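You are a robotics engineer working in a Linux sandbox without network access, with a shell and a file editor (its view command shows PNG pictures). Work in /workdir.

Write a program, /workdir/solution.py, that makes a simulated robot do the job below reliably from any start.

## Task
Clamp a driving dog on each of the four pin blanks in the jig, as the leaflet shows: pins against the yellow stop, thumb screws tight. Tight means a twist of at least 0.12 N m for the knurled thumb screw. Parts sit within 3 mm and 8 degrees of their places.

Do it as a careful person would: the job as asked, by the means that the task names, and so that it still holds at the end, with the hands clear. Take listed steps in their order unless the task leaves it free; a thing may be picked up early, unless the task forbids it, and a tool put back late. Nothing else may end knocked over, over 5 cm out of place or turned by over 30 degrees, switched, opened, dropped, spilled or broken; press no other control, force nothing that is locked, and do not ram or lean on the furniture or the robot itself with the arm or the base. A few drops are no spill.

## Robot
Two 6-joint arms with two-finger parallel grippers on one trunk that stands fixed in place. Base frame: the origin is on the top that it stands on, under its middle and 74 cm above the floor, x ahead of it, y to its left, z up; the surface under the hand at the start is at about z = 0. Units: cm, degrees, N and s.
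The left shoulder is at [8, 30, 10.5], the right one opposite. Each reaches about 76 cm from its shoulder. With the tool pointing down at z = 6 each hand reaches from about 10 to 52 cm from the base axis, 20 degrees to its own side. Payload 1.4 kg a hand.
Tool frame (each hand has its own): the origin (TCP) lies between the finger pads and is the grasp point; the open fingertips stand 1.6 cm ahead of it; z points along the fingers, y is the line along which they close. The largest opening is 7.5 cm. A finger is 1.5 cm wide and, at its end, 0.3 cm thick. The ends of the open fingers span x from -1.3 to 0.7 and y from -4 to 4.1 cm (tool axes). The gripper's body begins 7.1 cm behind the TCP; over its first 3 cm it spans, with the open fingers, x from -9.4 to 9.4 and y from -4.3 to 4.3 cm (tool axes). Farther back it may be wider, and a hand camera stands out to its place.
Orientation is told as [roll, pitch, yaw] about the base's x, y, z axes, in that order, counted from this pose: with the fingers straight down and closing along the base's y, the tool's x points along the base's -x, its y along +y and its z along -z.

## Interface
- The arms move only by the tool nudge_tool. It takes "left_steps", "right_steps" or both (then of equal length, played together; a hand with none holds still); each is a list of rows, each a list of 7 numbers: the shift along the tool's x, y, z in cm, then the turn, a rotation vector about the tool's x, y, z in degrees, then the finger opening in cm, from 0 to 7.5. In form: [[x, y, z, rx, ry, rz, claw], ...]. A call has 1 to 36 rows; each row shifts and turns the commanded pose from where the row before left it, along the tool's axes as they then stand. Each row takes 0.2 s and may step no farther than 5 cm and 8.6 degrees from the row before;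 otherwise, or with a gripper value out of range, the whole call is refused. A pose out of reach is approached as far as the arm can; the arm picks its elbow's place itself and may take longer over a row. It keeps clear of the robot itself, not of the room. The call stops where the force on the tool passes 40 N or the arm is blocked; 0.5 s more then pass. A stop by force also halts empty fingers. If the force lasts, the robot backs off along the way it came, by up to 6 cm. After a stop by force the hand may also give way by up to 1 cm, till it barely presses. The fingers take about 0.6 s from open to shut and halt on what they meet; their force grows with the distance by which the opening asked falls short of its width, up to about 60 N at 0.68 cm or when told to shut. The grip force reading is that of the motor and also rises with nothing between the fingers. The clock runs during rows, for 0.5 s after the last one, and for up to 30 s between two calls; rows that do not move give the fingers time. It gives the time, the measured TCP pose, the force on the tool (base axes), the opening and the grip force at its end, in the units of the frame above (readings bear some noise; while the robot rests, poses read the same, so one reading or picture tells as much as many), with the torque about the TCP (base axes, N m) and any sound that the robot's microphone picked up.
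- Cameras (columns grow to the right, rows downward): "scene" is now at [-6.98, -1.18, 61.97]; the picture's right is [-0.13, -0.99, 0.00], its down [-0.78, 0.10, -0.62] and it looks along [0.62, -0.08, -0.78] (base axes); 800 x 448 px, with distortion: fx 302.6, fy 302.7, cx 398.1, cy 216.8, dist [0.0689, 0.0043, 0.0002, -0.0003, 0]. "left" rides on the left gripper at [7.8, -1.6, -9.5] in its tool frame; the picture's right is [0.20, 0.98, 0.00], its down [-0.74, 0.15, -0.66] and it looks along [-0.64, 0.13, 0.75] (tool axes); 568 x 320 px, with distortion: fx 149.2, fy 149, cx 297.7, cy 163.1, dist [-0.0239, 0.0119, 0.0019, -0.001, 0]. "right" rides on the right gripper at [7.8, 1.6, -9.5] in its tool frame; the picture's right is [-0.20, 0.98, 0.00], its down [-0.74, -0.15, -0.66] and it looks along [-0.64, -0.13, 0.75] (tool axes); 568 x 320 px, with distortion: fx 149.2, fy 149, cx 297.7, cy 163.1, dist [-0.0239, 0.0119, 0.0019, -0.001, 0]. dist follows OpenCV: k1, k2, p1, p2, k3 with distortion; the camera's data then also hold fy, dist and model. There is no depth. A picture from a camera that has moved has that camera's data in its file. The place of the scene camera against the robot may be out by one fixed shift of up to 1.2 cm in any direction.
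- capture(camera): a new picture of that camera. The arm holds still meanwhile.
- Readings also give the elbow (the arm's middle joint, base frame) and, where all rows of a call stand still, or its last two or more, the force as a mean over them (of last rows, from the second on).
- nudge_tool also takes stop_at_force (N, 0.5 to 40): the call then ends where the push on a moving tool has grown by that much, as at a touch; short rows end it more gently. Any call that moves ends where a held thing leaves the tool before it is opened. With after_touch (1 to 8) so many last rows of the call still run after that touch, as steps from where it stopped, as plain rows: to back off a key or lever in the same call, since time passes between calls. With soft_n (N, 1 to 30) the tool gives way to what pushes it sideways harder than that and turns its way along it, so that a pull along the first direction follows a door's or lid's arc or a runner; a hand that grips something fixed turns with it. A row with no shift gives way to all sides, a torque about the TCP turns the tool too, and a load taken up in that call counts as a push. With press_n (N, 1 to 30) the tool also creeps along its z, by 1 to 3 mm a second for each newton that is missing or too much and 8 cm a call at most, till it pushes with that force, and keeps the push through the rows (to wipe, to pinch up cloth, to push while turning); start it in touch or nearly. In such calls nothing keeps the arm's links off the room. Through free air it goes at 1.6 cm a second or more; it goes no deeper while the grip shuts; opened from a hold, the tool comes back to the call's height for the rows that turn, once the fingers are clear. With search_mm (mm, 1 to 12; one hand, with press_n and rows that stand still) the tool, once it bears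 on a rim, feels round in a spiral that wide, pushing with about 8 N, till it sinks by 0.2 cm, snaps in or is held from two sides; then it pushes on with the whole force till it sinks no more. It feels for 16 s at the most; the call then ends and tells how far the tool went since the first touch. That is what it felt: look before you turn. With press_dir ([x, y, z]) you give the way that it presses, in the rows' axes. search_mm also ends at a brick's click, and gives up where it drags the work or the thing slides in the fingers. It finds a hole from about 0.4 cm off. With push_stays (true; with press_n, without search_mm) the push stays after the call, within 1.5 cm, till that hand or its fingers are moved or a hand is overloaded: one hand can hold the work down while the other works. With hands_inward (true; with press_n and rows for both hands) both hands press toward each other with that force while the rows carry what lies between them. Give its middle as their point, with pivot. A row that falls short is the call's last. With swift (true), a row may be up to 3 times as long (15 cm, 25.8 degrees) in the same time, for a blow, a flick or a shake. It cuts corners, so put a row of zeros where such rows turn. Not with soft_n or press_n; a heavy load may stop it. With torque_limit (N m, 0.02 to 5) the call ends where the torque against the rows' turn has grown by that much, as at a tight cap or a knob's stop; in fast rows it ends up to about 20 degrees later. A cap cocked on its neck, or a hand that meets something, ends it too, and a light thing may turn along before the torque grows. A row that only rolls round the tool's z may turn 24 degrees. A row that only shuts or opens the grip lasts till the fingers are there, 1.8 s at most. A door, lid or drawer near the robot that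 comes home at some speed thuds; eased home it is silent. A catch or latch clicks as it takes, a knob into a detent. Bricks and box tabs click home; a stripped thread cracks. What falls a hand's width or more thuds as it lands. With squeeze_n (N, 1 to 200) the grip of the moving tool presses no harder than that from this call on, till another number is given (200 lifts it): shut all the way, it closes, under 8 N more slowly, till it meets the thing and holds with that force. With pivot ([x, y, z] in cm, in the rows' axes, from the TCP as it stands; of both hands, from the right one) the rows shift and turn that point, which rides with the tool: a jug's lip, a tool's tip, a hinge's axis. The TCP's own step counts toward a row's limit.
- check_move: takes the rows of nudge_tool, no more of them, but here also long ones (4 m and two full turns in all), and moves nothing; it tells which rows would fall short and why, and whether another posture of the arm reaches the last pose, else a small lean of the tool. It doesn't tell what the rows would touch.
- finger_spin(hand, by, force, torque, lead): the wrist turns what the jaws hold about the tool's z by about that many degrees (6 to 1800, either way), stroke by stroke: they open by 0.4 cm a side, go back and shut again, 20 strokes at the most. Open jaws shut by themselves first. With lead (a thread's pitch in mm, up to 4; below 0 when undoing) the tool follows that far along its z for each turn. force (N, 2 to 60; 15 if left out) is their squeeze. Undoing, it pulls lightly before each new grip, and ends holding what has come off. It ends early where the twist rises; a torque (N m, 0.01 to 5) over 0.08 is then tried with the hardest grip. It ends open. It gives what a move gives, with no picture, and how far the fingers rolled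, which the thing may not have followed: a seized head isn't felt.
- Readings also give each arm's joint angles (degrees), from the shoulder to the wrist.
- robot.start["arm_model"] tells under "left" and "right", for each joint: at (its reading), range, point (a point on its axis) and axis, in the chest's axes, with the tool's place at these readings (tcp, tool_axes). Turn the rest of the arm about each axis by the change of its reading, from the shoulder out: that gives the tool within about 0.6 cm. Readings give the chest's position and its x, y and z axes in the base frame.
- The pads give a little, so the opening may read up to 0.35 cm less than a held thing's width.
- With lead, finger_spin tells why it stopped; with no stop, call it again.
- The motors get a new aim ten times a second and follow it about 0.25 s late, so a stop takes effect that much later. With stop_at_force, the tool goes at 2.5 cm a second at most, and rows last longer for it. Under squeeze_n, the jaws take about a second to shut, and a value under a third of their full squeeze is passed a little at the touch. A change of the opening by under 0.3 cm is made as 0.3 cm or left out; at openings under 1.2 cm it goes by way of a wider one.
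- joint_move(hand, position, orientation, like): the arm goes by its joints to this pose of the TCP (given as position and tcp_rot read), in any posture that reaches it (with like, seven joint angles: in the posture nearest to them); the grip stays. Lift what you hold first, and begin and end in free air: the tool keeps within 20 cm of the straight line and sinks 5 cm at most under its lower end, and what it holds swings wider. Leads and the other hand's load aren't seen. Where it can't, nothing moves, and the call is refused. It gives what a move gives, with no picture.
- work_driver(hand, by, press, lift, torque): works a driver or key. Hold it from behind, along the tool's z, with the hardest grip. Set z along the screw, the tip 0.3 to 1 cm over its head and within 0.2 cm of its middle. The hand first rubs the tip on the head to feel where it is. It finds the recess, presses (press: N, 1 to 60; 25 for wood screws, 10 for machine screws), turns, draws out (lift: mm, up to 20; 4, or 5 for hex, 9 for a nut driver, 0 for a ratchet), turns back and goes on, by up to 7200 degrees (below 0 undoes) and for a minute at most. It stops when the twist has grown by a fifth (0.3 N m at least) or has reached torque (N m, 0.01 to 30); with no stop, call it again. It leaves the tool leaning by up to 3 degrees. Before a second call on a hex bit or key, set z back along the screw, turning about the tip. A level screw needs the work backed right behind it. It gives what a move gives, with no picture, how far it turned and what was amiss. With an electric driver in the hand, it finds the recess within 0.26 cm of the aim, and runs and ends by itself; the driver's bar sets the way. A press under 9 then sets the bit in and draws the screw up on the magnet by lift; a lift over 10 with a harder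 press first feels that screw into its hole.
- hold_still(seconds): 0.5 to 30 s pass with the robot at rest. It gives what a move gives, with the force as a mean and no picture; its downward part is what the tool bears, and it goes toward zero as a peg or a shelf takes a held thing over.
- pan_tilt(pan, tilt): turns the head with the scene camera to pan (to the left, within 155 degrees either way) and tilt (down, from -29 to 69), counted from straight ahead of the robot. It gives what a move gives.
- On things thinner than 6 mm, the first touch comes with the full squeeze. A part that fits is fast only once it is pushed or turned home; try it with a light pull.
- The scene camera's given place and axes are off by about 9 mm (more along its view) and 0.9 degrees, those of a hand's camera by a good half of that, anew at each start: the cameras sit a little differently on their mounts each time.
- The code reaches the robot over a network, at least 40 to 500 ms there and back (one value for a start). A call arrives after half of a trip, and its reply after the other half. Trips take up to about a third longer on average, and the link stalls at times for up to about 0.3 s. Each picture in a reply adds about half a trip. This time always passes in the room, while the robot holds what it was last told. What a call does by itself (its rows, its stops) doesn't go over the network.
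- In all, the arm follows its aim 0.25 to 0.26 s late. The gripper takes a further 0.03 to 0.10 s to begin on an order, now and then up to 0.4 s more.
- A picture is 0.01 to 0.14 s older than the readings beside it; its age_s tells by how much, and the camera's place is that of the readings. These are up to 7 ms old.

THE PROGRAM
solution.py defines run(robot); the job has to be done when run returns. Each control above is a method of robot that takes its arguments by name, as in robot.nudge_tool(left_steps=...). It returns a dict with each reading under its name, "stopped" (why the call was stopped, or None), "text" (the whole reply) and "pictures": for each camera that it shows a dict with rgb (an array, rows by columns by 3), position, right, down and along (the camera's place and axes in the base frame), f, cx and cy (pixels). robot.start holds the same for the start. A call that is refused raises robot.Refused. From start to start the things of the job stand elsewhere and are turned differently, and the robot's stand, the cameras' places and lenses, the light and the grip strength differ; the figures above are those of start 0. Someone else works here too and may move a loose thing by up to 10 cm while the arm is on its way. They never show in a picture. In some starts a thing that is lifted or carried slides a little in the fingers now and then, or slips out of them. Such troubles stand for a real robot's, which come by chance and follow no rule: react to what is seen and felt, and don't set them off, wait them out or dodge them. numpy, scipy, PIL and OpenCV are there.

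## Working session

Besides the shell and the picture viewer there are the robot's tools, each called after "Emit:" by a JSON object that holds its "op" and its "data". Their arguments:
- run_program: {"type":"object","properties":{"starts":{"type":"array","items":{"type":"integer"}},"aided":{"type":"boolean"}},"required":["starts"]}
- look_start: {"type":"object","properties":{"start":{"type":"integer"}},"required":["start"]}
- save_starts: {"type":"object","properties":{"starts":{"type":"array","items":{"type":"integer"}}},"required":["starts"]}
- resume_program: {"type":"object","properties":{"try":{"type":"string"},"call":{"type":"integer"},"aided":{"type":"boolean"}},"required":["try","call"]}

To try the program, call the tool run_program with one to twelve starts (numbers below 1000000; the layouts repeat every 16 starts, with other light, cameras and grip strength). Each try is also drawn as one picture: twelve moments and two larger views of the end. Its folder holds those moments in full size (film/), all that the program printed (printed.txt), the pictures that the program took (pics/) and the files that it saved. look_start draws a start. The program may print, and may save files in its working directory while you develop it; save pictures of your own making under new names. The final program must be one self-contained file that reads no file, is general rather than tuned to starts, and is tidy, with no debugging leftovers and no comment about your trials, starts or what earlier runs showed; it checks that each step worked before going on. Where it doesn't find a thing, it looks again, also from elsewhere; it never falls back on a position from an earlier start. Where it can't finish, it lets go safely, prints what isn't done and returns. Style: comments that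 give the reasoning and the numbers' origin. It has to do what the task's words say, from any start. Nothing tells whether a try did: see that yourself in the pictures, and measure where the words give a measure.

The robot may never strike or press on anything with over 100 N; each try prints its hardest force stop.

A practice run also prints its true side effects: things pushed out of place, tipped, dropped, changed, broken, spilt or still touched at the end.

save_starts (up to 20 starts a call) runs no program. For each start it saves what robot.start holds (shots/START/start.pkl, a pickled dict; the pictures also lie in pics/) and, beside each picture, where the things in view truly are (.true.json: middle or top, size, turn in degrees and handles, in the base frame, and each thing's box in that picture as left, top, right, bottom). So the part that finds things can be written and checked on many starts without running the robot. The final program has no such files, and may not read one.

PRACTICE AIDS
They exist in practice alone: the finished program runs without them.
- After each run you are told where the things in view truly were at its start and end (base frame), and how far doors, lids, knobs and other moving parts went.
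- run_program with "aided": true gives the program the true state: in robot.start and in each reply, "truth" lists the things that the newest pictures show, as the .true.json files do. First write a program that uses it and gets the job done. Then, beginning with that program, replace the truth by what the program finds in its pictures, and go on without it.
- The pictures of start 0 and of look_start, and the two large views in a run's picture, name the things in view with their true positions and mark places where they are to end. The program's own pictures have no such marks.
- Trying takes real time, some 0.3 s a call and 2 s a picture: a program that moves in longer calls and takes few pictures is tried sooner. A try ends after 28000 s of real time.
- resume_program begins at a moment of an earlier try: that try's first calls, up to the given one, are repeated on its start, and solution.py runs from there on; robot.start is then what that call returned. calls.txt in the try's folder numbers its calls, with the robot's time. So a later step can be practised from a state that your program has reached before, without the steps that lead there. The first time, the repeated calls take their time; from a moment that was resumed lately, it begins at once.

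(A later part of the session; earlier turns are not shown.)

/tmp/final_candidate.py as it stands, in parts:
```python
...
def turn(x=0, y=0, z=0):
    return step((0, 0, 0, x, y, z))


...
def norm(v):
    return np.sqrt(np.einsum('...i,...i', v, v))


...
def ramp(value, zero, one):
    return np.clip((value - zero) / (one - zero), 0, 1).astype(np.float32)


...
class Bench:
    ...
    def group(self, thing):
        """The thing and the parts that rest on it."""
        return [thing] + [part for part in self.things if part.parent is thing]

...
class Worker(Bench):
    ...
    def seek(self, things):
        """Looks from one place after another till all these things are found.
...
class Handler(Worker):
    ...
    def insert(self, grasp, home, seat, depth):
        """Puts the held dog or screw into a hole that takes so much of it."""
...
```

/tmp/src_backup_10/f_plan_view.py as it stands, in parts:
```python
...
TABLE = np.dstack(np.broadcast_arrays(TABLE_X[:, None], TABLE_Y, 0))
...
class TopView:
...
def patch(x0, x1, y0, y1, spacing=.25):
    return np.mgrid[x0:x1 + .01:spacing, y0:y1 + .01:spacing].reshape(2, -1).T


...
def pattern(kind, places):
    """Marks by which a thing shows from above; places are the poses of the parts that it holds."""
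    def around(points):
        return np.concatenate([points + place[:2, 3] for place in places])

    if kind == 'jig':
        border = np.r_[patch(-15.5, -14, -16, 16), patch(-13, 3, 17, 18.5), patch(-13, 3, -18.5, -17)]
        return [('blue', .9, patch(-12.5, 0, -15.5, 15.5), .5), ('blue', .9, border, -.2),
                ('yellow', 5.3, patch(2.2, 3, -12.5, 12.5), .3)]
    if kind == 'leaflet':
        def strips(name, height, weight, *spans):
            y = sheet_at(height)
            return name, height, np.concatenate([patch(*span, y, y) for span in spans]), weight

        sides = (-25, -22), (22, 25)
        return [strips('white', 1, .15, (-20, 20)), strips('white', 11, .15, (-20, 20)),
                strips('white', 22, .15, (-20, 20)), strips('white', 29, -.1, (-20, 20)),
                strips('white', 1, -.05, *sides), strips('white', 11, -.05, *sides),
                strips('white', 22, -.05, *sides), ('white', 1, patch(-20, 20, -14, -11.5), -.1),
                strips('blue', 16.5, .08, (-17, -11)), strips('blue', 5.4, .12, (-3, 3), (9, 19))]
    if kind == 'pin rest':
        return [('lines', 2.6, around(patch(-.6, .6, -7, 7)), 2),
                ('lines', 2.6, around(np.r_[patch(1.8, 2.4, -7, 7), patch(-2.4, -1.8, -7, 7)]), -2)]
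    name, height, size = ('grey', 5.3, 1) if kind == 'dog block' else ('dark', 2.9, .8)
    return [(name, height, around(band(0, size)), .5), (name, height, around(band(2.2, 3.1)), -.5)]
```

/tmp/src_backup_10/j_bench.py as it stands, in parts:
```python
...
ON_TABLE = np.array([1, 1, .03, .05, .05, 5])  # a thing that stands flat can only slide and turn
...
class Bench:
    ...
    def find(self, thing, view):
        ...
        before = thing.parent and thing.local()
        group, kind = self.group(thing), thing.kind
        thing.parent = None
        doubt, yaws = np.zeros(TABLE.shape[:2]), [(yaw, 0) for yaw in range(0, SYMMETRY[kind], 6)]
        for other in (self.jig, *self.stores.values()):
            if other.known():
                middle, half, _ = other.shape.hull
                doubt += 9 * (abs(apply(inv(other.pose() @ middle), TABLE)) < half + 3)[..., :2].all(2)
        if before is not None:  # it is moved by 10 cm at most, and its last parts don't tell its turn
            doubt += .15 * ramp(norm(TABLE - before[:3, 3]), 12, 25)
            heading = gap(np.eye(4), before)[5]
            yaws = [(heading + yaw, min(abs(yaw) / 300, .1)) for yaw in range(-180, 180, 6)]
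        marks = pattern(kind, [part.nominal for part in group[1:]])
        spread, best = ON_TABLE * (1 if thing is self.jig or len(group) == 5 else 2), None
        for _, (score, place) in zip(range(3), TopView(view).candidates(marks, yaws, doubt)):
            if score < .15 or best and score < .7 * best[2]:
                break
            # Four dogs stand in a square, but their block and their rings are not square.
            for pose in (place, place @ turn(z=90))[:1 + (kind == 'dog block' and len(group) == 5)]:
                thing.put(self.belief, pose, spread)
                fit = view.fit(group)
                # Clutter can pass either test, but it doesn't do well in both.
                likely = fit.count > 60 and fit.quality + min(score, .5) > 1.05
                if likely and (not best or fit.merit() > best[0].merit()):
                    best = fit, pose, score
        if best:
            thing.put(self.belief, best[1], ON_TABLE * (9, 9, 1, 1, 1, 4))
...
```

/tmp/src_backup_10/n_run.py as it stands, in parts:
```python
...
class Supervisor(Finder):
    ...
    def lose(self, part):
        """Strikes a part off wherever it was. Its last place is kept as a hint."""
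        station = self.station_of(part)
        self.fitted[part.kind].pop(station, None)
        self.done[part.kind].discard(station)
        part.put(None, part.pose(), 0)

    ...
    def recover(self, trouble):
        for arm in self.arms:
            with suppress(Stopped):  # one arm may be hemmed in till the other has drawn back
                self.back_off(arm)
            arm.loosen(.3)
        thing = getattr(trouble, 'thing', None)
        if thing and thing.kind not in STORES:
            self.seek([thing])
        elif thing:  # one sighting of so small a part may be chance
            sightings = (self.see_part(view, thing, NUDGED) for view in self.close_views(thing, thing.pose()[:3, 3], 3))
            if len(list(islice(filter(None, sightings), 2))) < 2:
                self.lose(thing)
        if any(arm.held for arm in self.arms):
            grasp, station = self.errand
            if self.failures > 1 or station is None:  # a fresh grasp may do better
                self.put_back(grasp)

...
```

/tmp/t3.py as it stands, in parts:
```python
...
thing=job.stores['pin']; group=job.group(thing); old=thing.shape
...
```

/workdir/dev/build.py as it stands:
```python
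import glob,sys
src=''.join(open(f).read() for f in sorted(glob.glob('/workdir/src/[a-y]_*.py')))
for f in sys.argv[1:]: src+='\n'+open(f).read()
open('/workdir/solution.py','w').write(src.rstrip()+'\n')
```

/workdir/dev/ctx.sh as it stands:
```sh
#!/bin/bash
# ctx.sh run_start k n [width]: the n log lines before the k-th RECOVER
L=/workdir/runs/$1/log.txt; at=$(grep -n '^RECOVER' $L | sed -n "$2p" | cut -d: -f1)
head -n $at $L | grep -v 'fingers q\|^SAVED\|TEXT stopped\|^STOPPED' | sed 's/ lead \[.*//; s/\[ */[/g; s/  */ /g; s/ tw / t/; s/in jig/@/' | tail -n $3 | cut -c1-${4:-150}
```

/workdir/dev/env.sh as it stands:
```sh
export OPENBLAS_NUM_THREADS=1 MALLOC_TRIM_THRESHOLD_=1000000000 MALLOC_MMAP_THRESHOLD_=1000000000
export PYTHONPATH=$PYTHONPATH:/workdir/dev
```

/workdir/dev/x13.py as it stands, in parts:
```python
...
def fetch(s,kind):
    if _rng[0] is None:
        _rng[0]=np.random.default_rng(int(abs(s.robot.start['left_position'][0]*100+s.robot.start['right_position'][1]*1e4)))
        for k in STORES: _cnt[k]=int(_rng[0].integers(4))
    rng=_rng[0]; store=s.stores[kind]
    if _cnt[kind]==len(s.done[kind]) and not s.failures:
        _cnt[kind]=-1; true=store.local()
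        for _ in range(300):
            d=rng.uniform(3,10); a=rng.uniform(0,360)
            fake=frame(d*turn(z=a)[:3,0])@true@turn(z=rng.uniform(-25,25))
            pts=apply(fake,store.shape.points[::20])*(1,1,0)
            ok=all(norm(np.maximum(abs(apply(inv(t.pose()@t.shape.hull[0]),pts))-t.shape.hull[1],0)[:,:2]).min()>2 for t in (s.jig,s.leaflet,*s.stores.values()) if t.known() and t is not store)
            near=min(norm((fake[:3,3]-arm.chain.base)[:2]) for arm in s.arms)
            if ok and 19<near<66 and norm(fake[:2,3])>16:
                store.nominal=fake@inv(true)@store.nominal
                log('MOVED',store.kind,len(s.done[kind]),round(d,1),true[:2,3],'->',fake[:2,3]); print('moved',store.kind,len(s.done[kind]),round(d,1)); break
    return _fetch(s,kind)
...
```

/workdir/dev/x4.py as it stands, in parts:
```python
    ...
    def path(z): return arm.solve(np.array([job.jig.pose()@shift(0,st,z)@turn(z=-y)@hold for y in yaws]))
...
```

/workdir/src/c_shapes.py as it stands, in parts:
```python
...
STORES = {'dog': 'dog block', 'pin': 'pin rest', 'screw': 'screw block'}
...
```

```bash
cd /workdir; . dev/env.sh; python - <<'E'
import sys; sys.path.insert(0,'/workdir/dev'); from edit import sub
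sub('f_plan_view.py',"""        return [('lines', 2.6, around(patch(-.6, .6, -7, 7)), 2),
                ('lines', 2.6, around(np.r_[patch(1.8, 2.4, -7, 7), patch(-2.4, -1.8, -7, 7)]), -2)]
""","""        def rails(*spans):
            half = np.concatenate([patch(-8, 8, *span) for span in spans])
            return np.r_[half, -half]

        gone = (4 - len(places)) / 3  # any straight edge passes for one pin, so the rails count as the pins go
        return [('lines', 2.6, around(patch(-.6, .6, -7, 7)), 2 - gone),
                ('lines', 2.6, around(np.r_[patch(1.8, 2.4, -7, 7), patch(-2.4, -1.8, -7, 7)]), gone - 2),
                ('lines', 1.4, rails((3.3, 3.6), (4.85, 5.15)), -2 * gone),
                ('lines', 1.4, rails((0, 2), (6.5, 7.5)), 2 * gone)]
""")
sub('j_bench.py',"""        if before is not None:  # it is moved by 10 cm at most, and its last parts don't tell its turn
            doubt += .15 * ramp(norm(TABLE - before[:3, 3]), 12, 25)
""","""        depleted = thing in self.stores.values() and len(group) < 5
        if before is not None:
            # It is moved by 10 cm at most, and its old place is sure once parts have come from there.
            # Its last parts don't tell its turn.
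            doubt += np.clip((norm(TABLE - before[:3, 3]) - 12) / 15, 0, 9 if depleted else .15)
""")
sub('j_bench.py',"spread, best = ON_TABLE * (1 if thing is self.jig or len(group) == 5 else 2), None","spread, best = ON_TABLE * (2 if depleted or thing is self.leaflet else 1), None")
sub('j_bench.py',"(kind == 'dog block' and len(group) == 5)","(kind == 'dog block' and not depleted)")
sub('n_run.py',"""        if thing and thing.kind not in STORES:
            self.seek([thing])
        elif thing:  # one sighting of so small a part may be chance
""","""        if thing is self.jig or thing in (part.parent for part in self.things):  # an empty store doesn't matter
            self.seek([thing])
        elif thing and thing.kind in STORES:  # one sighting of so small a part may be chance
""")
E
grep -n "class Missing" -A8 src/*.py | cut -c1-160
```

```text
src/a_geometry.py:27:class Missing(Trouble):
src/a_geometry.py-28-    def __init__(self, thing, how='is not seen where it should be'):
src/a_geometry.py-29-        super().__init__(f'the {thing.kind} {how}')
src/a_geometry.py-30-        self.thing = thing
src/a_geometry.py-31-
src/a_geometry.py-32-
src/a_geometry.py-33-# ---------------------------------------------------------------------------------- geometry
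src/a_geometry.py-34-
src/a_geometry.py-35-def frame(place=(0, 0, 0), axes=np.eye(3)):
```

```bash
cd /workdir; . dev/env.sh; python - <<'E'
import sys; sys.path.insert(0,'/workdir/dev'); from edit import sub
sub('n_run.py',"""        if thing is self.jig or thing in (part.parent for part in self.things):  # an empty store doesn't matter
            self.seek([thing])
        elif thing and thing.kind in STORES:  # one sighting of so small a part may be chance
""","""        if thing and thing.kind in STORES:  # one sighting of so small a part may be chance
""")
sub('n_run.py',"""                self.lose(thing)
        if any(""","""                self.lose(thing)
        elif thing is self.jig or thing and len(self.group(thing)) > 1:  # an empty store no longer matters
            self.seek([thing])
        if any(""")
E
sed -n '/def recover/,/def work/p' src/n_run.py
(python dev/refind.py pin1 > /tmp/rf_pin1.txt; python dev/refind.py pin2 > /tmp/rf_pin2.txt) & (python dev/refind.py dog1 > /tmp/rf_dog1.txt;  python dev/refind.py screw1 > /tmp/rf_screw1.txt); wait; tail -n1 /tmp/rf_*.txt; grep -h 'WRONG \|missed$' /tmp/rf_*.txt
```

```text
    def recover(self, trouble):
        for arm in self.arms:
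            with suppress(Stopped):  # one arm may be hemmed in till the other has drawn back
                self.back_off(arm)
            arm.loosen(.3)
        thing = getattr(trouble, 'thing', None)
        if thing and thing.kind in STORES:  # one sighting of so small a part may be chance
            sightings = (self.see_part(view, thing, NUDGED) for view in self.close_views(thing, thing.pose()[:3, 3], 3))
            if len(list(islice(filter(None, sightings), 2))) < 2:
                self.lose(thing)
        elif thing is self.jig or thing and len(self.group(thing)) > 1:  # an empty store no longer matters
            self.seek([thing])
        if any(arm.held for arm in self.arms):
            grasp, station = self.errand
            if self.failures > 1 or station is None:  # a fresh grasp may do better
                self.put_back(grasp)

    def work(self):
==> /tmp/rf_dog1.txt <==
{'ok': 34, '-': 50, 'missed': 3, 'WRONG': 1}

==> /tmp/rf_pin1.txt <==
{'-': 34, 'WRONG': 4, 'ok': 47, 'missed': 3}

==> /tmp/rf_pin2.txt <==
{'-': 40, 'missed': 4, 'ok': 44}

==> /tmp/rf_screw1.txt <==
{'ok': 38, '-': 47, 'missed': 2, 'WRONG': 1}
0 dog1_04 scene true n=151 q=0.85 t=0.7 missed
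4 dog1_03 scene true n=103 q=0.80 t=0.6 missed
9 dog1_02 right true n=107 q=0.88 t=0.9 missed
9 dog1_04 scene true n=93 q=0.80 t=0.7 WRONG [  0.6  -0.5 -90.1] n=79 q=0.66
0 pin1_01 left  true n=493 q=0.71 t=1.0 WRONG [   0.2    0.1 -179.9] n=511 q=0.64
3 pin1_01 left  true n=614 q=0.64 t=1.1 WRONG [-0.8  1.6 -1.4] n=618 q=0.66
3 pin1_07 left  true n=597 q=0.64 t=1.1 WRONG [-0.9  1.9 -1.9] n=618 q=0.66
4 pin1_01 left  true n=205 q=0.81 t=1.2 missed
6 pin1_01 left  true n=518 q=0.65 t=1.1 WRONG [-1.8  0.3 -5. ] n=524 q=0.76
6 pin1_09 right true n=341 q=0.80 t=0.9 missed
9 pin1_05 right true n=229 q=0.74 t=1.0 missed
0 pin2_01 left  true n=190 q=0.72 t=0.9 missed
15 pin2_02 right true n=174 q=0.72 t=0.8 missed
15 pin2_05 right true n=165 q=0.68 t=0.8 missed
9 pin2_01 left  true n=325 q=0.64 t=1.0 missed
3 screw1_02 right true n=108 q=0.79 t=0.7 missed
9 screw1_04 scene true n=52 q=0.84 t=0.6 WRONG [ 0.2  0.  90.1] n=67 q=0.62
9 screw1_09 right true n=105 q=0.80 t=0.7 missed
```

```bash
cd /workdir; . dev/env.sh; sed 's/_cnt\[k\]=int(_rng\[0\].integers(4))/_cnt[k]=3/' dev/x13.py > dev/x15.py; grep -c '_cnt\[k\]=3' dev/x15.py; python dev/build.py dev/dbg.py dev/x15.py; cp -r src /tmp/src_backup_11
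```

```text
1
```

Emit:
{"op": "run_program", "data": {"starts": [380,387,384,386,388,390,393,383], "aided": true}}

```text
start 380: the program ran to its end; ended at 1732 s after 757 calls; force stops 0; side effects: none; picture: runs/043_start380/film.png
truly, at the start (base frame, cm): tailed driving dog middle [24.8, -59.3, 3.7], turned -102.0 degrees; plain pin blank middle [21.7, -0.7, 2.6], turned -102.0 degrees; tailed driving dog middle [23.5, -65.5, 3.7], turned -102.0 degrees; plain pin blank middle [20.8, -4.8, 2.6], turned -102.0 degrees; tailed driving dog middle [31.1, -60.6, 3.7], turned -102.0 degrees; plain pin blank middle [19.9, -8.9, 2.6], turned -102.0 degrees; tailed driving dog middle [29.8, -66.9, 3.7], turned -102.0 degrees; plain pin blank middle [19.0, -13.0, 2.6], turned -102.0 degrees; knurled thumb screw middle [7.5, -56.6, 1.8], turned -89.0 degrees; knurled thumb screw middle [7.5, -61.8, 1.8], turned -89.0 degrees; knurled thumb screw middle [12.7, -56.6, 1.8], turned -89.0 degrees; knurled thumb screw middle [12.7, -61.8, 1.8], turned -89.0 degrees; screw block middle [10.1, -59.2, 0.9], turned -89.0 degrees; dog block middle [27.3, -63.1, 1.4], turned -102.0 degrees; brown crate middle [57.0, 15.5, 5.2], turned -87.0 degrees; pin rest middle [20.4, -6.9, 1.4], turned -102.0 degrees
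truly, at the end (base frame, cm): tailed driving dog middle [25.4, -26.5, 4.3], turned 90.0 degrees; plain pin blank middle [20.0, -26.5, 5.6], turned 90.0 degrees; tailed driving dog middle [25.4, -47.5, 4.3], turned -89.0 degrees; plain pin blank middle [20.0, -47.5, 5.6], turned -90.0 degrees; knurled thumb screw middle [25.4, -47.5, 7.6], turned -59.0 degrees; knurled thumb screw middle [25.4, -26.5, 7.6], turned -10.0 degrees; screw block middle [10.1, -59.2, 0.9], turned -89.0 degrees; brown crate middle [57.0, 15.5, 5.2], turned -87.0 degrees; dog block middle [27.3, -63.1, 1.4], turned -102.0 degrees; pin rest middle [20.4, -6.9, 1.4], turned -102.0 degrees
moved dog block 3 3.3
Trouble with a dog: the dog block is not seen where it should be
moved pin rest 3 3.7
moved screw block 3 3.4
Done: 4 of 4 dogs seated, 4 of 4 pins against the stop, 4 of 4 screws tight
calls 757 views 229 real 1757 cpu 329

start 387: the program ran to its end; ended at 1669 s after 747 calls; force stops 0; side effects: none; picture: runs/043_start387/film.png
truly, at the start (base frame, cm): tailed driving dog middle [23.4, -60.8, 3.7], turned -73.0 degrees; plain pin blank middle [22.0, -0.7, 2.6], turned -97.0 degrees; tailed driving dog middle [25.3, -66.9, 3.7], turned -73.0 degrees; plain pin blank middle [21.4, -4.8, 2.6], turned -97.0 degrees; tailed driving dog middle [29.5, -58.9, 3.7], turned -73.0 degrees; plain pin blank middle [20.9, -9.0, 2.6], turned -97.0 degrees; tailed driving dog middle [31.4, -65.0, 3.7], turned -73.0 degrees; plain pin blank middle [20.4, -13.2, 2.6], turned -97.0 degrees; knurled thumb screw middle [2.2, -53.4, 1.8], turned -99.0 degrees; knurled thumb screw middle [1.4, -58.5, 1.8], turned -99.0 degrees; knurled thumb screw middle [7.3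, -54.2, 1.8], turned -99.0 degrees; knurled thumb screw middle [6.5, -59.3, 1.8], turned -99.0 degrees; leaflet middle [49.2, -47.6, 13.3], turned -92.0 degrees; brown crate middle [57.0, 15.5, 5.2], turned -87.0 degrees; pin rest middle [21.2, -6.9, 1.4], turned -97.0 degrees; dog block middle [27.4, -62.9, 1.4], turned -73.0 degrees
truly, at the end (base frame, cm): tailed driving dog middle [25.4, -40.5, 4.3], turned -90.0 degrees; plain pin blank middle [20.0, -33.5, 5.6], turned 90.0 degrees; tailed driving dog middle [25.4, -26.5, 4.3], turned 90.0 degrees; plain pin blank middle [20.0, -26.5, 5.6], turned -90.0 degrees; tailed driving dog middle [25.4, -33.5, 4.3], turned -88.0 degrees; plain pin blank middle [20.0, -40.5, 5.6], turned -90.0 degrees; tailed driving dog middle [25.4, -47.5, 4.3], turned -92.0 degrees; plain pin blank middle [20.0, -47.5, 5.6], turned -90.0 degrees; knurled thumb screw middle [25.4, -47.5, 7.6], turned -41.0 degrees; knurled thumb screw middle [25.4, -26.5, 7.6], turned 19.0 degrees; knurled thumb screw middle [25.4, -33.5, 7.6], turned -28.0 degrees; knurled thumb screw middle [25.4, -40.5, 7.6], turned -41.0 degrees; pin rest middle [21.2, -7.0, 1.4], turned -97.0 degrees; brown crate middle [57.0, 15.5, 5.2], turned -87.0 degrees
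moved dog block 3 3.3
moved pin rest 3 9.7
Trouble with a pin: the pin rest is not seen where it should be
moved screw block 3 6.5
Done: 4 of 4 dogs seated, 4 of 4 pins against the stop, 4 of 4 screws tight
calls 747 views 224 real 1513 cpu 215

start 384: the program ran to its end; ended at 2361 s after 1004 calls; force stops 0; side effects: none; picture: runs/043_start384/film.png
truly, at the start (base frame, cm): tailed driving dog middle [20.6, -3.4, 3.7], turned -176.0 degrees; plain pin blank middle [79.5, 10.1, 2.6], turned -148.0 degrees; tailed driving dog middle [14.2, -3.9, 3.7], turned -176.0 degrees; plain pin blank middle [76.0, 7.8, 2.6], turned -148.0 degrees; tailed driving dog middle [21.0, -9.8, 3.7], turned -176.0 degrees; plain pin blank middle [72.4, 5.6, 2.6], turned -148.0 degrees; tailed driving dog middle [14.6, -10.3, 3.7], turned -176.0 degrees; plain pin blank middle [68.9, 3.3, 2.6], turned -148.0 degrees; knurled thumb screw middle [27.3, 15.3, 1.8], turned 152.0 degrees; knurled thumb screw middle [22.7, 17.7, 1.8], turned 152.0 degrees; knurled thumb screw middle [24.9, 10.7, 1.8], turned 152.0 degrees; knurled thumb screw middle [20.3, 13.1, 1.8], turned 152.0 degrees; screw block middle [23.8, 14.2, 0.9], turned 152.0 degrees; leaflet middle [64.5, -29.4, 13.3], turned -159.0 degrees; dog block middle [17.6, -6.8, 1.4], turned -176.0 degrees; pin rest middle [74.2, 6.7, 1.4], turned -148.0 degrees
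truly, at the end (base frame, cm): tailed driving dog middle [46.5, -5.4, 4.3], turned -180.0 degrees; plain pin blank middle [53.5, 0.0, 5.6], turned -180.0 degrees; tailed driving dog middle [32.5, -5.4, 4.3], turned 178.0 degrees; plain pin blank middle [46.5, 0.0, 5.6], turned -180.0 degrees; tailed driving dog middle [53.5, -5.4, 4.3], turned -179.0 degrees; plain pin blank middle [32.5, 0.0, 5.6], turned -180.0 degrees; tailed driving dog middle [39.5, -5.4, 4.3], turned 178.0 degrees; plain pin blank middle [39.5, 0.0, 5.6], turned -180.0 degrees; knurled thumb screw middle [46.5, -5.4, 7.6], turned 120.0 degrees; knurled thumb screw middle [53.5, -5.4, 7.6], turned 111.0 degrees; knurled thumb screw middle [39.5, -5.4, 7.6], turned 128.0 degrees; knurled thumb screw middle [32.5, -5.4, 7.6], turned 118.0 degrees; dog block middle [17.6, -6.8, 1.4], turned -176.0 degrees; screw block middle [23.7, 14.1, 0.9], turned 152.0 degrees
moved dog block 3 7.0
moved pin rest 3 7.0
Trouble with a pin: that is out of reach of the left arm
moved screw block 3 5.7
Trouble with a screw: the screw block is not seen where it should be
Done: 4 of 4 dogs seated, 4 of 4 pins against the stop, 4 of 4 screws tight
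calls 1004 views 269 real 1997 cpu 252

start 386: the program ran to its end; ended at 3117 s after 1232 calls; force stops 0; side effects: none; picture: runs/043_start386/film.png
truly, at the start (base frame, cm): tailed driving dog middle [16.3, -5.4, 3.7], turned -170.0 degrees; plain pin blank middle [79.9, 6.8, 2.6], turned -149.0 degrees; tailed driving dog middle [10.0, -6.5, 3.7], turned -170.0 degrees; plain pin blank middle [76.3, 4.6, 2.6], turned -149.0 degrees; tailed driving dog middle [17.3, -11.7, 3.7], turned -170.0 degrees; plain pin blank middle [72.7, 2.4, 2.6], turned -149.0 degrees; tailed driving dog middle [11.0, -12.8, 3.7], turned -170.0 degrees; plain pin blank middle [69.2, 0.2, 2.6], turned -149.0 degrees; knurled thumb screw middle [31.7, 19.3, 1.8], turned -163.0 degrees; knurled thumb screw middle [26.7, 17.7, 1.8], turned -163.0 degrees; knurled thumb screw middle [33.2, 14.3, 1.8], turned -163.0 degrees; knurled thumb screw middle [28.3, 12.8, 1.8], turned -163.0 degrees; screw block middle [30.0, 16.0, 0.9], turned -163.0 degrees; dog block middle [13.6, -9.1, 1.4], turned -170.0 degrees; pin rest middle [74.5, 3.5, 1.4], turned -149.0 degrees
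truly, at the end (base frame, cm): tailed driving dog middle [32.5, -5.4, 4.3], turned 1.0 degrees; plain pin blank middle [53.5, 0.0, 5.6], turned -180.0 degrees; tailed driving dog middle [46.5, -5.4, 4.3], turned -180.0 degrees; plain pin blank middle [46.5, 0.0, 5.6], turned -180.0 degrees; tailed driving dog middle [53.5, -5.4, 4.3], turned -179.0 degrees; plain pin blank middle [39.5, 0.0, 5.6], turned 0.0 degrees; tailed driving dog middle [39.5, -5.4, 4.3], turned -180.0 degrees; plain pin blank middle [32.5, 0.0, 5.6], turned 0.0 degrees; knurled thumb screw middle [32.5, -5.4, 7.6], turned 170.0 degrees; knurled thumb screw middle [53.5, -5.4, 7.6], turned 141.0 degrees; knurled thumb screw middle [39.5, -5.4, 7.6], turned -170.0 degrees; knurled thumb screw middle [46.5, -5.4, 7.6], turned 170.0 degrees; dog block middle [13.6, -9.1, 1.4], turned -170.0 degrees; screw block middle [29.9, 16.0, 0.9], turned -163.0 degrees
Trouble with a dog: the dog has slid in the fingers
Trouble with a dog: the dog does not find its hole
Trouble with a dog: right arm: stopped in row 5 (right hand): the held thing left the tool; the commanded pose is now the measured one
Trouble with a dog: right arm: stopped in row 9 (right hand): the held thing left the tool; the commanded pose is now the measured one
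moved dog block 3 7.7
Trouble with a dog: the dog block is not seen where it should be
moved screw block 3 6.7
Done: 4 of 4 dogs seated, 4 of 4 pins against the stop, 4 of 4 screws tight
calls 1232 views 341 real 2716 cpu 488

start 388: the program ran to its end; ended at 2251 s after 846 calls; force stops 0; side effects: none; picture: runs/043_start388/film.png
truly, at the start (base frame, cm): tailed driving dog middle [33.3, -41.8, 3.7], turned -67.0 degrees; plain pin blank middle [31.5, 31.6, 2.6], turned -73.0 degrees; tailed driving dog middle [35.8, -47.7, 3.7], turned -67.0 degrees; plain pin blank middle [32.8, 27.6, 2.6], turned -73.0 degrees; tailed driving dog middle [39.2, -39.4, 3.7], turned -67.0 degrees; plain pin blank middle [34.0, 23.6, 2.6], turned -73.0 degrees; tailed driving dog middle [41.7, -45.3, 3.7], turned -67.0 degrees; plain pin blank middle [35.2, 19.6, 2.6], turned -73.0 degrees; knurled thumb screw middle [19.1, -38.8, 1.8], turned -80.0 degrees; knurled thumb screw middle [20.0, -43.9, 1.8], turned -80.0 degrees; knurled thumb screw middle [24.2, -37.9, 1.8], turned -80.0 degrees; knurled thumb screw middle [25.1, -43.0, 1.8], turned -80.0 degrees; pin rest middle [33.4, 25.6, 1.4], turned -73.0 degrees; screw block middle [22.1, -40.9, 0.9], turned -80.0 degrees; dog block middle [37.5, -43.5, 1.4], turned -67.0 degrees; brown crate middle [67.0, 35.5, 5.2], turned -87.0 degrees
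truly, at the end (base frame, cm): tailed driving dog middle [35.4, -20.5, 4.3], turned -89.0 degrees; plain pin blank middle [30.0, -13.5, 5.6], turned -90.0 degrees; tailed driving dog middle [35.4, -6.5, 4.3], turned 92.0 degrees; plain pin blank middle [30.0, -20.5, 5.6], turned -90.0 degrees; tailed driving dog middle [35.4, -27.5, 4.3], turned 91.0 degrees; plain pin blank middle [30.0, -6.5, 5.6], turned -90.0 degrees; tailed driving dog middle [35.4, -13.5, 4.3], turned 91.0 degrees; plain pin blank middle [30.0, -27.5, 5.6], turned -90.0 degrees; knurled thumb screw middle [35.4, -27.5, 7.6], turned -10.0 degrees; knurled thumb screw middle [35.4, -13.5, 7.6], turned -9.0 degrees; knurled thumb screw middle [35.4, -20.5, 7.6], turned -39.0 degrees; knurled thumb screw middle [35.4, -6.5, 7.6], turned 120.0 degrees; pin rest middle [33.3, 25.7, 1.4], turned -73.0 degrees; screw block middle [22.0, -40.7, 0.9], turned -81.0 degrees; dog block middle [37.5, -43.5, 1.4], turned -67.0 degrees
moved dog block 3 6.6
Trouble with a dog: the dog block is not seen where it should be
Trouble with a dog: right arm: stopped in row 8 (right hand): the held thing left the tool; the commanded pose is now the measured one
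moved pin rest 3 9.3
Trouble with a pin: the pin rest is not seen where it should be
moved screw block 3 6.6
Trouble with a screw: the screw block is not seen where it should be
Trouble with a screw: the screw is not seen where it should be
Trouble with a screw: right arm: out of reach
Trouble with a screw: the screw is not seen where it should be
Trouble with a screw: there is no room to put the screw down
Done: 4 of 4 dogs seated, 4 of 4 pins against the stop, 4 of 4 screws tight
calls 846 views 251 real 2101 cpu 386

start 390: the program ran to its end; ended at 1746 s after 784 calls; force stops 0; side effects: none; picture: runs/043_start390/film.png
truly, at the start (base frame, cm): tailed driving dog middle [35.5, -58.8, 3.7], turned -89.0 degrees; plain pin blank middle [36.9, -3.7, 2.6], turned -115.0 degrees; tailed driving dog middle [35.6, -65.2, 3.7], turned -89.0 degrees; plain pin blank middle [35.1, -7.5, 2.6], turned -115.0 degrees; tailed driving dog middle [41.9, -58.7, 3.7], turned -89.0 degrees; plain pin blank middle [33.3, -11.3, 2.6], turned -115.0 degrees; tailed driving dog middle [42.0, -65.1, 3.7], turned -89.0 degrees; plain pin blank middle [31.6, -15.1, 2.6], turned -115.0 degrees; knurled thumb screw middle [22.6, -59.5, 1.8], turned -77.0 degrees; knurled thumb screw middle [23.7, -64.6, 1.8], turned -77.0 degrees; knurled thumb screw middle [27.6, -58.4, 1.8], turned -77.0 degrees; knurled thumb screw middle [28.8, -63.4, 1.8], turned -77.0 degrees; leaflet middle [57.2, -32.0, 13.3], turned -87.0 degrees; pin rest middle [34.2, -9.4, 1.4], turned -115.0 degrees; brown crate middle [67.0, 15.5, 5.2], turned -87.0 degrees; dog block middle [38.8, -62.0, 1.4], turned -89.0 degrees
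truly, at the end (base frame, cm): tailed driving dog middle [35.4, -33.5, 4.3], turned -91.0 degrees; plain pin blank middle [30.0, -47.5, 5.6], turned -90.0 degrees; tailed driving dog middle [35.4, -26.5, 4.3], turned 88.0 degrees; plain pin blank middle [30.0, -26.5, 5.6], turned -90.0 degrees; tailed driving dog middle [35.4, -40.5, 4.3], turned -90.0 degrees; plain pin blank middle [30.0, -33.5, 5.6], turned -90.0 degrees; tailed driving dog middle [35.4, -47.5, 4.3], turned -89.0 degrees; plain pin blank middle [30.0, -40.5, 5.6], turned -90.0 degrees; knurled thumb screw middle [35.4, -33.5, 7.6], turned -21.0 degrees; knurled thumb screw middle [35.4, -26.5, 7.6], turned -3.0 degrees; knurled thumb screw middle [35.4, -40.5, 7.6], turned 169.0 degrees; knurled thumb screw middle [35.4, -47.5, 7.6], turned -49.0 degrees; pin rest middle [34.2, -9.4, 1.4], turned -115.0 degrees; brown crate middle [67.0, 15.5, 5.2], turned -87.0 degrees
moved dog block 3 3.2
moved pin rest 3 7.4
Trouble with a pin: the pin rest is not seen where it should be
Trouble with a pin: the pin is not seen where it should be
moved screw block 3 7.7
Trouble with a screw: the screw block is not seen where it should be
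Done: 4 of 4 dogs seated, 4 of 4 pins against the stop, 4 of 4 screws tight
calls 784 views 239 real 1843 cpu 355

start 393: the program ran to its end; ended at 1993 s after 772 calls; force stops 0; side effects: none; picture: runs/043_start393/film.png
truly, at the start (base frame, cm): tailed driving dog middle [35.2, -38.6, 3.7], turned -102.0 degrees; plain pin blank middle [31.8, 28.4, 2.6], turned -118.0 degrees; tailed driving dog middle [33.9, -44.9, 3.7], turned -102.0 degrees; plain pin blank middle [29.8, 24.7, 2.6], turned -118.0 degrees; tailed driving dog middle [41.5, -40.0, 3.7], turned -102.0 degrees; plain pin blank middle [27.8, 21.0, 2.6], turned -118.0 degrees; tailed driving dog middle [40.2, -46.2, 3.7], turned -102.0 degrees; plain pin blank middle [25.8, 17.3, 2.6], turned -118.0 degrees; knurled thumb screw middle [22.3, -37.4, 1.8], turned -111.0 degrees; knurled thumb screw middle [20.4, -42.3, 1.8], turned -111.0 degrees; knurled thumb screw middle [27.1, -39.3, 1.8], turned -111.0 degrees; knurled thumb screw middle [25.3, -44.2, 1.8], turned -111.0 degrees; pin rest middle [28.8, 22.8, 1.4], turned -118.0 degrees; screw block middle [23.8, -40.8, 0.9], turned -111.0 degrees; dog block middle [37.7, -42.4, 1.4], turned -102.0 degrees; brown crate middle [67.0, 35.5, 5.2], turned -87.0 degrees
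truly, at the end (base frame, cm): tailed driving dog middle [35.4, -13.5, 4.3], turned -89.0 degrees; plain pin blank middle [30.0, -6.5, 5.6], turned -90.0 degrees; tailed driving dog middle [35.4, -6.5, 4.3], turned 91.0 degrees; plain pin blank middle [30.0, -20.5, 5.6], turned -90.0 degrees; tailed driving dog middle [35.4, -20.5, 4.3], turned 91.0 degrees; plain pin blank middle [30.0, -13.5, 5.6], turned -90.0 degrees; tailed driving dog middle [35.4, -27.5, 4.3], turned 91.0 degrees; plain pin blank middle [30.0, -27.5, 5.6], turned 90.0 degrees; knurled thumb screw middle [35.4, -20.5, 7.6], turned -60.0 degrees; knurled thumb screw middle [35.4, -27.5, 7.6], turned -69.0 degrees; knurled thumb screw middle [35.4, -6.5, 7.6], turned -59.0 degrees; knurled thumb screw middle [35.4, -13.5, 7.6], turned -48.0 degrees; pin rest middle [28.8, 22.8, 1.4], turned -118.0 degrees; screw block middle [23.8, -40.8, 0.9], turned -111.0 degrees; dog block middle [37.7, -42.4, 1.4], turned -102.0 degrees; brown crate middle [67.0, 35.5, 5.2], turned -87.0 degrees
moved dog block 3 7.5
moved pin rest 3 6.9
Trouble with a pin: the pin rest is not seen where it should be
moved screw block 3 3.3
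Done: 4 of 4 dogs seated, 4 of 4 pins against the stop, 4 of 4 screws tight
calls 772 views 224 real 1750 cpu 216

start 383: the program ran to its end; ended at 2172 s after 1038 calls; force stops 0; side effects: none; picture: runs/043_start383/film.png
truly, at the start (base frame, cm): tailed driving dog middle [20.2, -5.9, 3.7], turned 175.0 degrees; plain pin blank middle [81.1, 12.4, 2.6], turned 169.0 degrees; tailed driving dog middle [13.9, -5.3, 3.7], turned 175.0 degrees; plain pin blank middle [77.0, 13.2, 2.6], turned 169.0 degrees; tailed driving dog middle [19.7, -12.3, 3.7], turned 175.0 degrees; plain pin blank middle [72.9, 14.0, 2.6], turned 169.0 degrees; tailed driving dog middle [13.3, -11.7, 3.7], turned 175.0 degrees; plain pin blank middle [68.7, 14.7, 2.6], turned 169.0 degrees; knurled thumb screw middle [24.4, 19.1, 1.8], turned -172.0 degrees; knurled thumb screw middle [19.3, 18.4, 1.8], turned -172.0 degrees; knurled thumb screw middle [25.2, 13.9, 1.8], turned -172.0 degrees; knurled thumb screw middle [20.0, 13.2, 1.8], turned -172.0 degrees; screw block middle [22.2, 16.2, 0.9], turned -172.0 degrees; leaflet middle [54.4, -23.5, 13.3], turned -174.0 degrees; pin rest middle [74.9, 13.6, 1.4], turned 169.0 degrees; dog block middle [16.8, -8.8, 1.4], turned 175.0 degrees
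truly, at the end (base frame, cm): tailed driving dog middle [46.5, -5.4, 4.3], turned 179.0 degrees; plain pin blank middle [53.5, 0.0, 5.6], turned -180.0 degrees; tailed driving dog middle [32.5, -5.4, 4.3], turned -178.0 degrees; plain pin blank middle [46.5, 0.0, 5.6], turned -180.0 degrees; tailed driving dog middle [53.5, -5.4, 4.3], turned -179.0 degrees; plain pin blank middle [39.5, 0.0, 5.6], turned 180.0 degrees; tailed driving dog middle [39.5, -5.4, 4.3], turned -179.0 degrees; plain pin blank middle [32.5, 0.0, 5.6], turned 0.0 degrees; knurled thumb screw middle [32.5, -5.4, 7.6], turned 170.0 degrees; knurled thumb screw middle [53.5, -5.4, 7.6], turned 141.0 degrees; knurled thumb screw middle [46.5, -5.4, 7.6], turned 149.0 degrees; knurled thumb screw middle [39.5, -5.4, 7.6], turned 161.0 degrees; screw block middle [22.2, 16.0, 0.9], turned -171.0 degrees; dog block middle [16.8, -8.8, 1.4], turned 175.0 degrees; leaflet middle [54.4, -23.5, 13.3], turned -174.0 degrees
moved dog block 3 3.8
moved pin rest 3 7.8
Trouble with a pin: that is out of reach of the left arm
moved screw block 3 9.2
Trouble with a screw: the screw block is not seen where it should be
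Done: 4 of 4 dogs seated, 4 of 4 pins against the stop, 4 of 4 screws tight
calls 1038 views 272 real 2059 cpu 313
```

```bash
cd /workdir; grep -n 'RECOVER\|^PLAN\|HUNT\|FOUND\|STOPOVER\|PUTBACK\|SETDOWN' runs/043_start386/log.txt | cut -c1-210 | head -30; bash dev/ctx.sh 043_start386 1 40 170
```

```text
12:PLAN dog 2 -> 10.5 right w=1.38 hold [0.   0.77 0.94] z [ 0.49  0.08 -0.87]
67:PLAN dog 3 -> 3.5 right w=1.38 hold [0.   0.64 1.03] z [ 0.38  0.06 -0.92]
91:RECOVER the dog has slid in the fingers ['fit_next', 'fit_next', 'fetch', 'fetch', 'take', 'see_held', 'see_held', 'seek_held']
413:RECOVER the dog does not find its hole ['fit_next', 'fit_next', 'place', 'insert']
416:PUTBACK
418:SETDOWN
422:RECOVER right arm: stopped in row 5 (right hand): the held thing left the tool; the commanded pose is now the measured one ['recover', 'put_back', 'set_down', 'glide', 'move', 'send']
425:PLAN dog 1 -> -3.5 right w=1.38 hold [0.   0.35 1.16] z [ 0.13  0.02 -0.99]
448:RECOVER right arm: stopped in row 9 (right hand): the held thing left the tool; the commanded pose is now the measured one ['fit_next', 'fit_next', 'fetch', 'fetch', 'take', 'lift', 'glide', 'move', 'send']
451:HUNT dog [10.97 -6.88  9.04]
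485:FOUND dog [11.   -6.89  5.25] tilt 0.0
486:HUNT dog [ 31.19 -15.55   5.31]
520:FOUND dog [ 40.52 -10.8    1.72] tilt 90.0
521:PLAN dog 1 -> 3.5 right w=1.38 hold [0.   0.64 1.03] z [ 0.37  0.08 -0.93]
593:STOPOVER right w 0.6 z [ 0.4   0.17 -0.9 ] -> table [ 39.56 -15.18   1.72] [-0.95  0.    0.33]
659:STOPOVER right w 1.38 z [ 0.75 -0.01 -0.66] -> dog block [3.2 3.2 5. ] [0. 0. 1.]
734:PLAN dog 0 -> -3.5 right w=1.38 hold [0.   0.5  1.11] z [ 0.26  0.04 -0.97]
805:PLAN dog 3 -> -10.5 right w=1.38 hold [0.   0.35 1.16] z [-0.09  0.1  -0.99]
811:RECOVER the dog block is not seen where it should be ['fit_next', 'fit_next', 'fetch', 'fetch', 'take', 'reach', 'see_part', 'see_home']
816:PLAN dog 3 -> -10.5 right w=1.38 hold [0.  0.2 1.2] z [-0.01 -0.   -1.  ]
873:PLAN pin 0 -> -10.5 right w=1.2 hold [1.16 0.76 0.55] z [ 0.8   0.19 -0.57]
962:PLAN pin 1 -> -3.5 right w=1.2 hold [1.16 0.84 0.43] z [ 0.87  0.23 -0.44]
1052:PLAN pin 2 -> 3.5 left w=1.2 hold [6.89 0.52 0.52] z [ 0.8  -0.23 -0.56]
1157:PLAN pin 3 -> 10.5 left w=1.2 hold [6.98 0.45 0.45] z [ 0.79 -0.34 -0.5 ]
1260:PLAN screw 3 -> -10.5 left w=2.18 hold [-0.32  0.27  1.18] z [ 0.24 -0.1  -0.97]
1490:PLAN screw 2 -> -3.5 left w=2.18 hold [-0.37  0.44  1.12] z [ 0.32 -0.2  -0.92]
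1748:PLAN screw 0 -> 3.5 right w=2.18 hold [-0.44 -0.37  1.12] z [ 0.2   0.32 -0.92]
2036:PLAN screw 1 -> 10.5 right w=2.18 hold [-0.24 -0.67  1.03] z [ 0.12  0.49 -0.87]
 jig q=0.77 n=901 s=3.2 moved [0. 0.03 0.07 0.1 0.05 0.02] z 0.01
 dog q=0.76 n=46 s=0.0 moved [0. -0. 0. 0.02 0. -0.04] @ [-0.04 10.48 8.64] [-57.3 0.41 0.2 ]
 move right n=1 short [0. -0. 0. -0. 0.17 0. ] q [28.5 47.7 45.9 62.5 101.6 27.6] t-0.01 w 1.39
 move right n=1 short [-0. -0. 0. -0. 0.06 -0. ] q [28.6 47.8 45.8 62.5 101.7 27.6] t0.08 w 1.39
 trim left 0.030
-- view 11 right call 22 [53.59 -5.82 9.52]
 jig q=0.77 n=904 s=0.5 moved [0. 0.01 -0.01 0.01 0.01 -0. ] z 0.01
 dog q=0.72 n=46 s=0.0 moved [0. -0. 0. 0.02 -0. -0.05] @ [-0.02 10.5 8.64] [-57.3 0.46 0.13]
 trim left 0.030
 move right n=5 short [0. -0.32 -0. 0. -0. 0. ] q [28.6 49.1 45.9 62.2 101.8 27.6] t0.04 w 1.39
-- view 12 right call 24 [53.68 -5.83 8.35]
 jig q=0.79 n=952 s=0.2 moved [0.03 -0.03 -0.01 -0.09 0.04 0.04] z 0.01
 ENTER depth 1.14
 move right n=13 short [0. -0.62 0.88 -0.52 -0.15 0.21] q [28.5 47.2 53.7 55.5 101.6 27. ] t-0.01 w 1.39
 move right n=5 short [-0.18 -0.15 0.14 0.33 -0.31 -0.18] q [30.2 42.4 53.1 60.8 102.6 28.4] t0.03 w 2.48
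-- view 13 right call 29 [51.6 -5.65 10.4 ]
 jig q=0.77 n=858 s=0.4 moved [0.02 -0.02 -0.01 -0.04 -0.01 -0. ] z 0.01
 dog q=0.65 n=56 s=0.2 moved [-0.01 -0. -0. 0.42 -0.12 0.45] @ [-0. 10.5 5.64] [57.3 0.45 0.12]
PLAN dog 3 -> 3.5 right w=1.38 hold [0. 0.64 1.03] z [0.38 0.06 -0.92]
 move right n=12 short [-0.23 0.05 0.21 -0.17 -0.06 -0.05] q [73. -9.2 107.9 73.4 107.2 63.2] t0.07 w 2.48
-- view 14 right call 31 [14.8 -6.24 14.31]
 dog block q=0.80 n=363 s=2.3 moved [0.15 -0. 0.01 -0.01 -0.07 0.02] z 0.0
 dog q=0.79 n=56 s=0.3 moved [-0.01 -0.02 0.01 0.1 -0.13 -0.61] z 5.01
 move right n=3 short [0. -0.28 0.17 -0.02 -0.15 -0.12] q [72.5 -8.8 116.9 64.2 107.2 63.7] t0.01 w 2.48
-- view 15 right call 33 [14.95 -6.15 10.17]
 dog block q=0.81 n=434 s=0.9 moved [-0. -0.03 0.01 -0.05 -0.01 0.05] z 0.0
 dog q=0.75 n=59 s=0.4 moved [0.01 -0. 0. -0.1 -0.13 0.63] z 5.01
 move right n=4 short [0.16 -0.16 0.14 0.09 0.19 0.08] q [70.6 -8.2 120.6 58.8 106.5 61.2] t-0.04 w 2.48
-- view 16 right call 35 [15.7 -6.02 8.35]
 dog block q=0.77 n=482 s=1.0 moved [0. 0.04 0. 0.01 -0.02 0.05] z 0.0
 dog q=0.70 n=64 s=0.2 moved [0.01 0. -0. -0.06 -0.12 0.02] z 5.01
 move right n=7 short [-0.03 0.02 -0.1 0.3 -0.17 0.1 ] q [69. -6.5 124.7 52.2 106.5 59.3] t-0.06 w 2.48
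 move right n=1 short [0. 0. -0. 0.13 -0. -0. ] q [69. -6.5 124.7 52.2 106.5 59.3] t-0.03 w 2.48
 trim left 0.067
 grip 1.36
 move right n=10 short [0.07 -0.22 -0.19 -0.1 0.26 0.35] q [68.8 -7.9 115.9 62.8 106.1 58.8] t-0.01 w 1.33
-- view 17 right call 40 [16.57 -6.02 10.33]
 dog block q=0.75 n=376 s=0.1 moved [-0.02 -0. -0.01 -0. 0.02 0.06] z 0.0
 dog q=0.37 n=47 s=0.1 moved [0.01 0. -0.01 -0.05 0.04 -0.09] @ [0.1 -26.76 9.31] [-56.43 -9.93 0.06]
RECOVER the dog has slid in the fingers ['fit_next', 'fit_next', 'fetch', 'fetch', 'take', 'see_held', 'see_held', 'seek_held']
```

```bash
cd /workdir; grep -n 'RECOVER\|^PLAN\|HUNT\|FOUND\|STOPOVER\|PUTBACK\|SETDOWN\|MOVED\|find .* True' runs/043_start388/log.txt | cut -c1-210 | tail -32; grep -n 'RECOVER\|HUNT\|FOUND\|STOPOVER\|PUTBACK\|SETDOWN\|MOVED\|find .* True' runs/043_start390/log.txt | cut -c1-210
```

```text
187:   find dog block True [ 38.19 -43.27] 112.6
189:PLAN dog 0 -> 3.5 right w=1.38 hold [-0.   -0.77  0.94] z [ 0.19 -0.46 -0.87]
211:RECOVER right arm: stopped in row 8 (right hand): the held thing left the tool; the commanded pose is now the measured one ['fit_next', 'fit_next', 'fetch', 'fetch', 'take', 'lift', 'glide', 'move', 'send']
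214:HUNT dog [ 42.61 -44.91   9.25]
247:FOUND dog [ 42.32 -44.94   5.25] tilt 2.0
248:PLAN dog 0 -> 3.5 right w=1.38 hold [0.   0.35 1.16] z [ 0.06 -0.15 -0.99]
316:PLAN pin 1 -> 10.5 left w=1.2 hold [-0.57  0.    0.98] z [ 0.12  0.04 -0.99]
401:PLAN pin 3 -> 3.5 left w=1.2 hold [-0.57  0.    0.98] z [ 0.12  0.04 -0.99]
486:PLAN pin 2 -> -3.5 left w=1.2 hold [-0.44  0.    0.94] z [ 0.25  0.08 -0.97]
585:MOVED pin rest 3 9.3 [32.7  26.08] -> [25.68 19.95]
586:PLAN pin 0 -> -10.5 right w=1.2 hold [-0.44  0.15  0.93] z [ 0.2   0.23 -0.95]
593:RECOVER the pin rest is not seen where it should be ['fit_next', 'fit_next', 'fetch', 'fetch', 'take', 'reach', 'see_part', 'see_home']
596:   find pin rest True [32.73 26.1 ] 107.9
598:PLAN pin 0 -> -10.5 left w=1.2 hold [-0.44  0.    0.94] z [ 0.25  0.08 -0.97]
703:PLAN screw 1 -> -10.5 right w=2.18 hold [-0.08  0.22  0.98] z [ 0.07 -0.11 -0.99]
896:PLAN screw 3 -> -3.5 right w=2.18 hold [-0.2   0.11  0.98] z [ 0.12 -0.04 -0.99]
1103:PLAN screw 0 -> 3.5 right w=2.18 hold [-0.15  0.18  0.98] z [ 0.1  -0.08 -0.99]
1304:MOVED screw block 3 6.6 [ 22.72 -40.44] -> [ 25.91 -46.18]
1305:PLAN screw 2 -> 10.5 right w=2.18 hold [-0.21  0.36  1.18] z [ 0.22 -0.13 -0.97]
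1311:RECOVER the screw block is not seen where it should be ['fit_next', 'fit_next', 'fetch', 'fetch', 'take', 'reach', 'see_part', 'see_home']
1314:   find screw block True [ 22.63 -40.55] -78.8
1316:PLAN screw 2 -> 10.5 right w=2.18 hold [ 0.01 -0.06  1.25] z [ 0.12  0.05 -0.99]
1332:RECOVER the screw is not seen where it should be ['fit_next', 'fit_next', 'fetch', 'fetch', 'take', 'reach']
1342:RECOVER right arm: out of reach ['recover', '<genexpr>', 'close_views', 'go', 'glide', 'move', 'send']
1346:PLAN screw 2 -> 10.5 right w=2.18 hold [-0.08 -0.47  0.89] z [ 0.38  0.01 -0.92]
1362:RECOVER the screw is not seen where it should be ['fit_next', 'fit_next', 'fetch', 'fetch', 'take', 'reach']
1381:HUNT screw [ 20.6  -43.6    2.69]
1414:FOUND screw [ 25.78 -42.61   2.84] tilt 12.0
1415:PLAN screw 2 -> 10.5 right w=2.18 hold [ 0.02 -0.03  1.  ] z [-0.1   0.06 -0.99]
1454:RECOVER there is no room to put the screw down ['fit_next', 'fit_next', 'place', 'insert', 'bring']
1456:PUTBACK
1481:PLAN screw 2 -> 10.5 right w=2.18 hold [-0.39 -0.14  1.18] z [ 0.13 -0.22 -0.97]
6:   find jig True [ 35.04 -36.2 ] 0.5
7:   find leaflet True [ 58.4  -31.38] -87.3
9:   find pin rest True [34.04 -8.53] 65.5
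10:   find screw block True [ 25.79 -60.52] 12.9
18:   find dog block True [ 38.45 -61.91] 92.5
206:MOVED dog block 3 3.2 [ 37.58 -61.67] -> [ 38.48 -64.7 ]
557:MOVED pin rest 3 7.4 [32.69 -9.04] -> [25.4  -7.81]
564:RECOVER the pin rest is not seen where it should be ['fit_next', 'fit_next', 'fetch', 'fetch', 'take', 'reach', 'see_part', 'see_home']
567:   find pin rest True [32.69 -9.08] -114.8
585:RECOVER the pin is not seen where it should be ['fit_next', 'fit_next', 'fetch', 'fetch', 'take', 'reach']
604:HUNT pin [ 30.04 -14.8    2.59]
637:FOUND pin [35.29 -3.49  2.58] tilt 90.0
1323:MOVED screw block 3 7.7 [ 24.17 -61.33] -> [ 16.51 -60.22]
1330:RECOVER the screw block is not seen where it should be ['fit_next', 'fit_next', 'fetch', 'fetch', 'take', 'reach', 'see_part', 'see_home']
1339:   find screw block True [ 24.45 -61.15] 12.8
```

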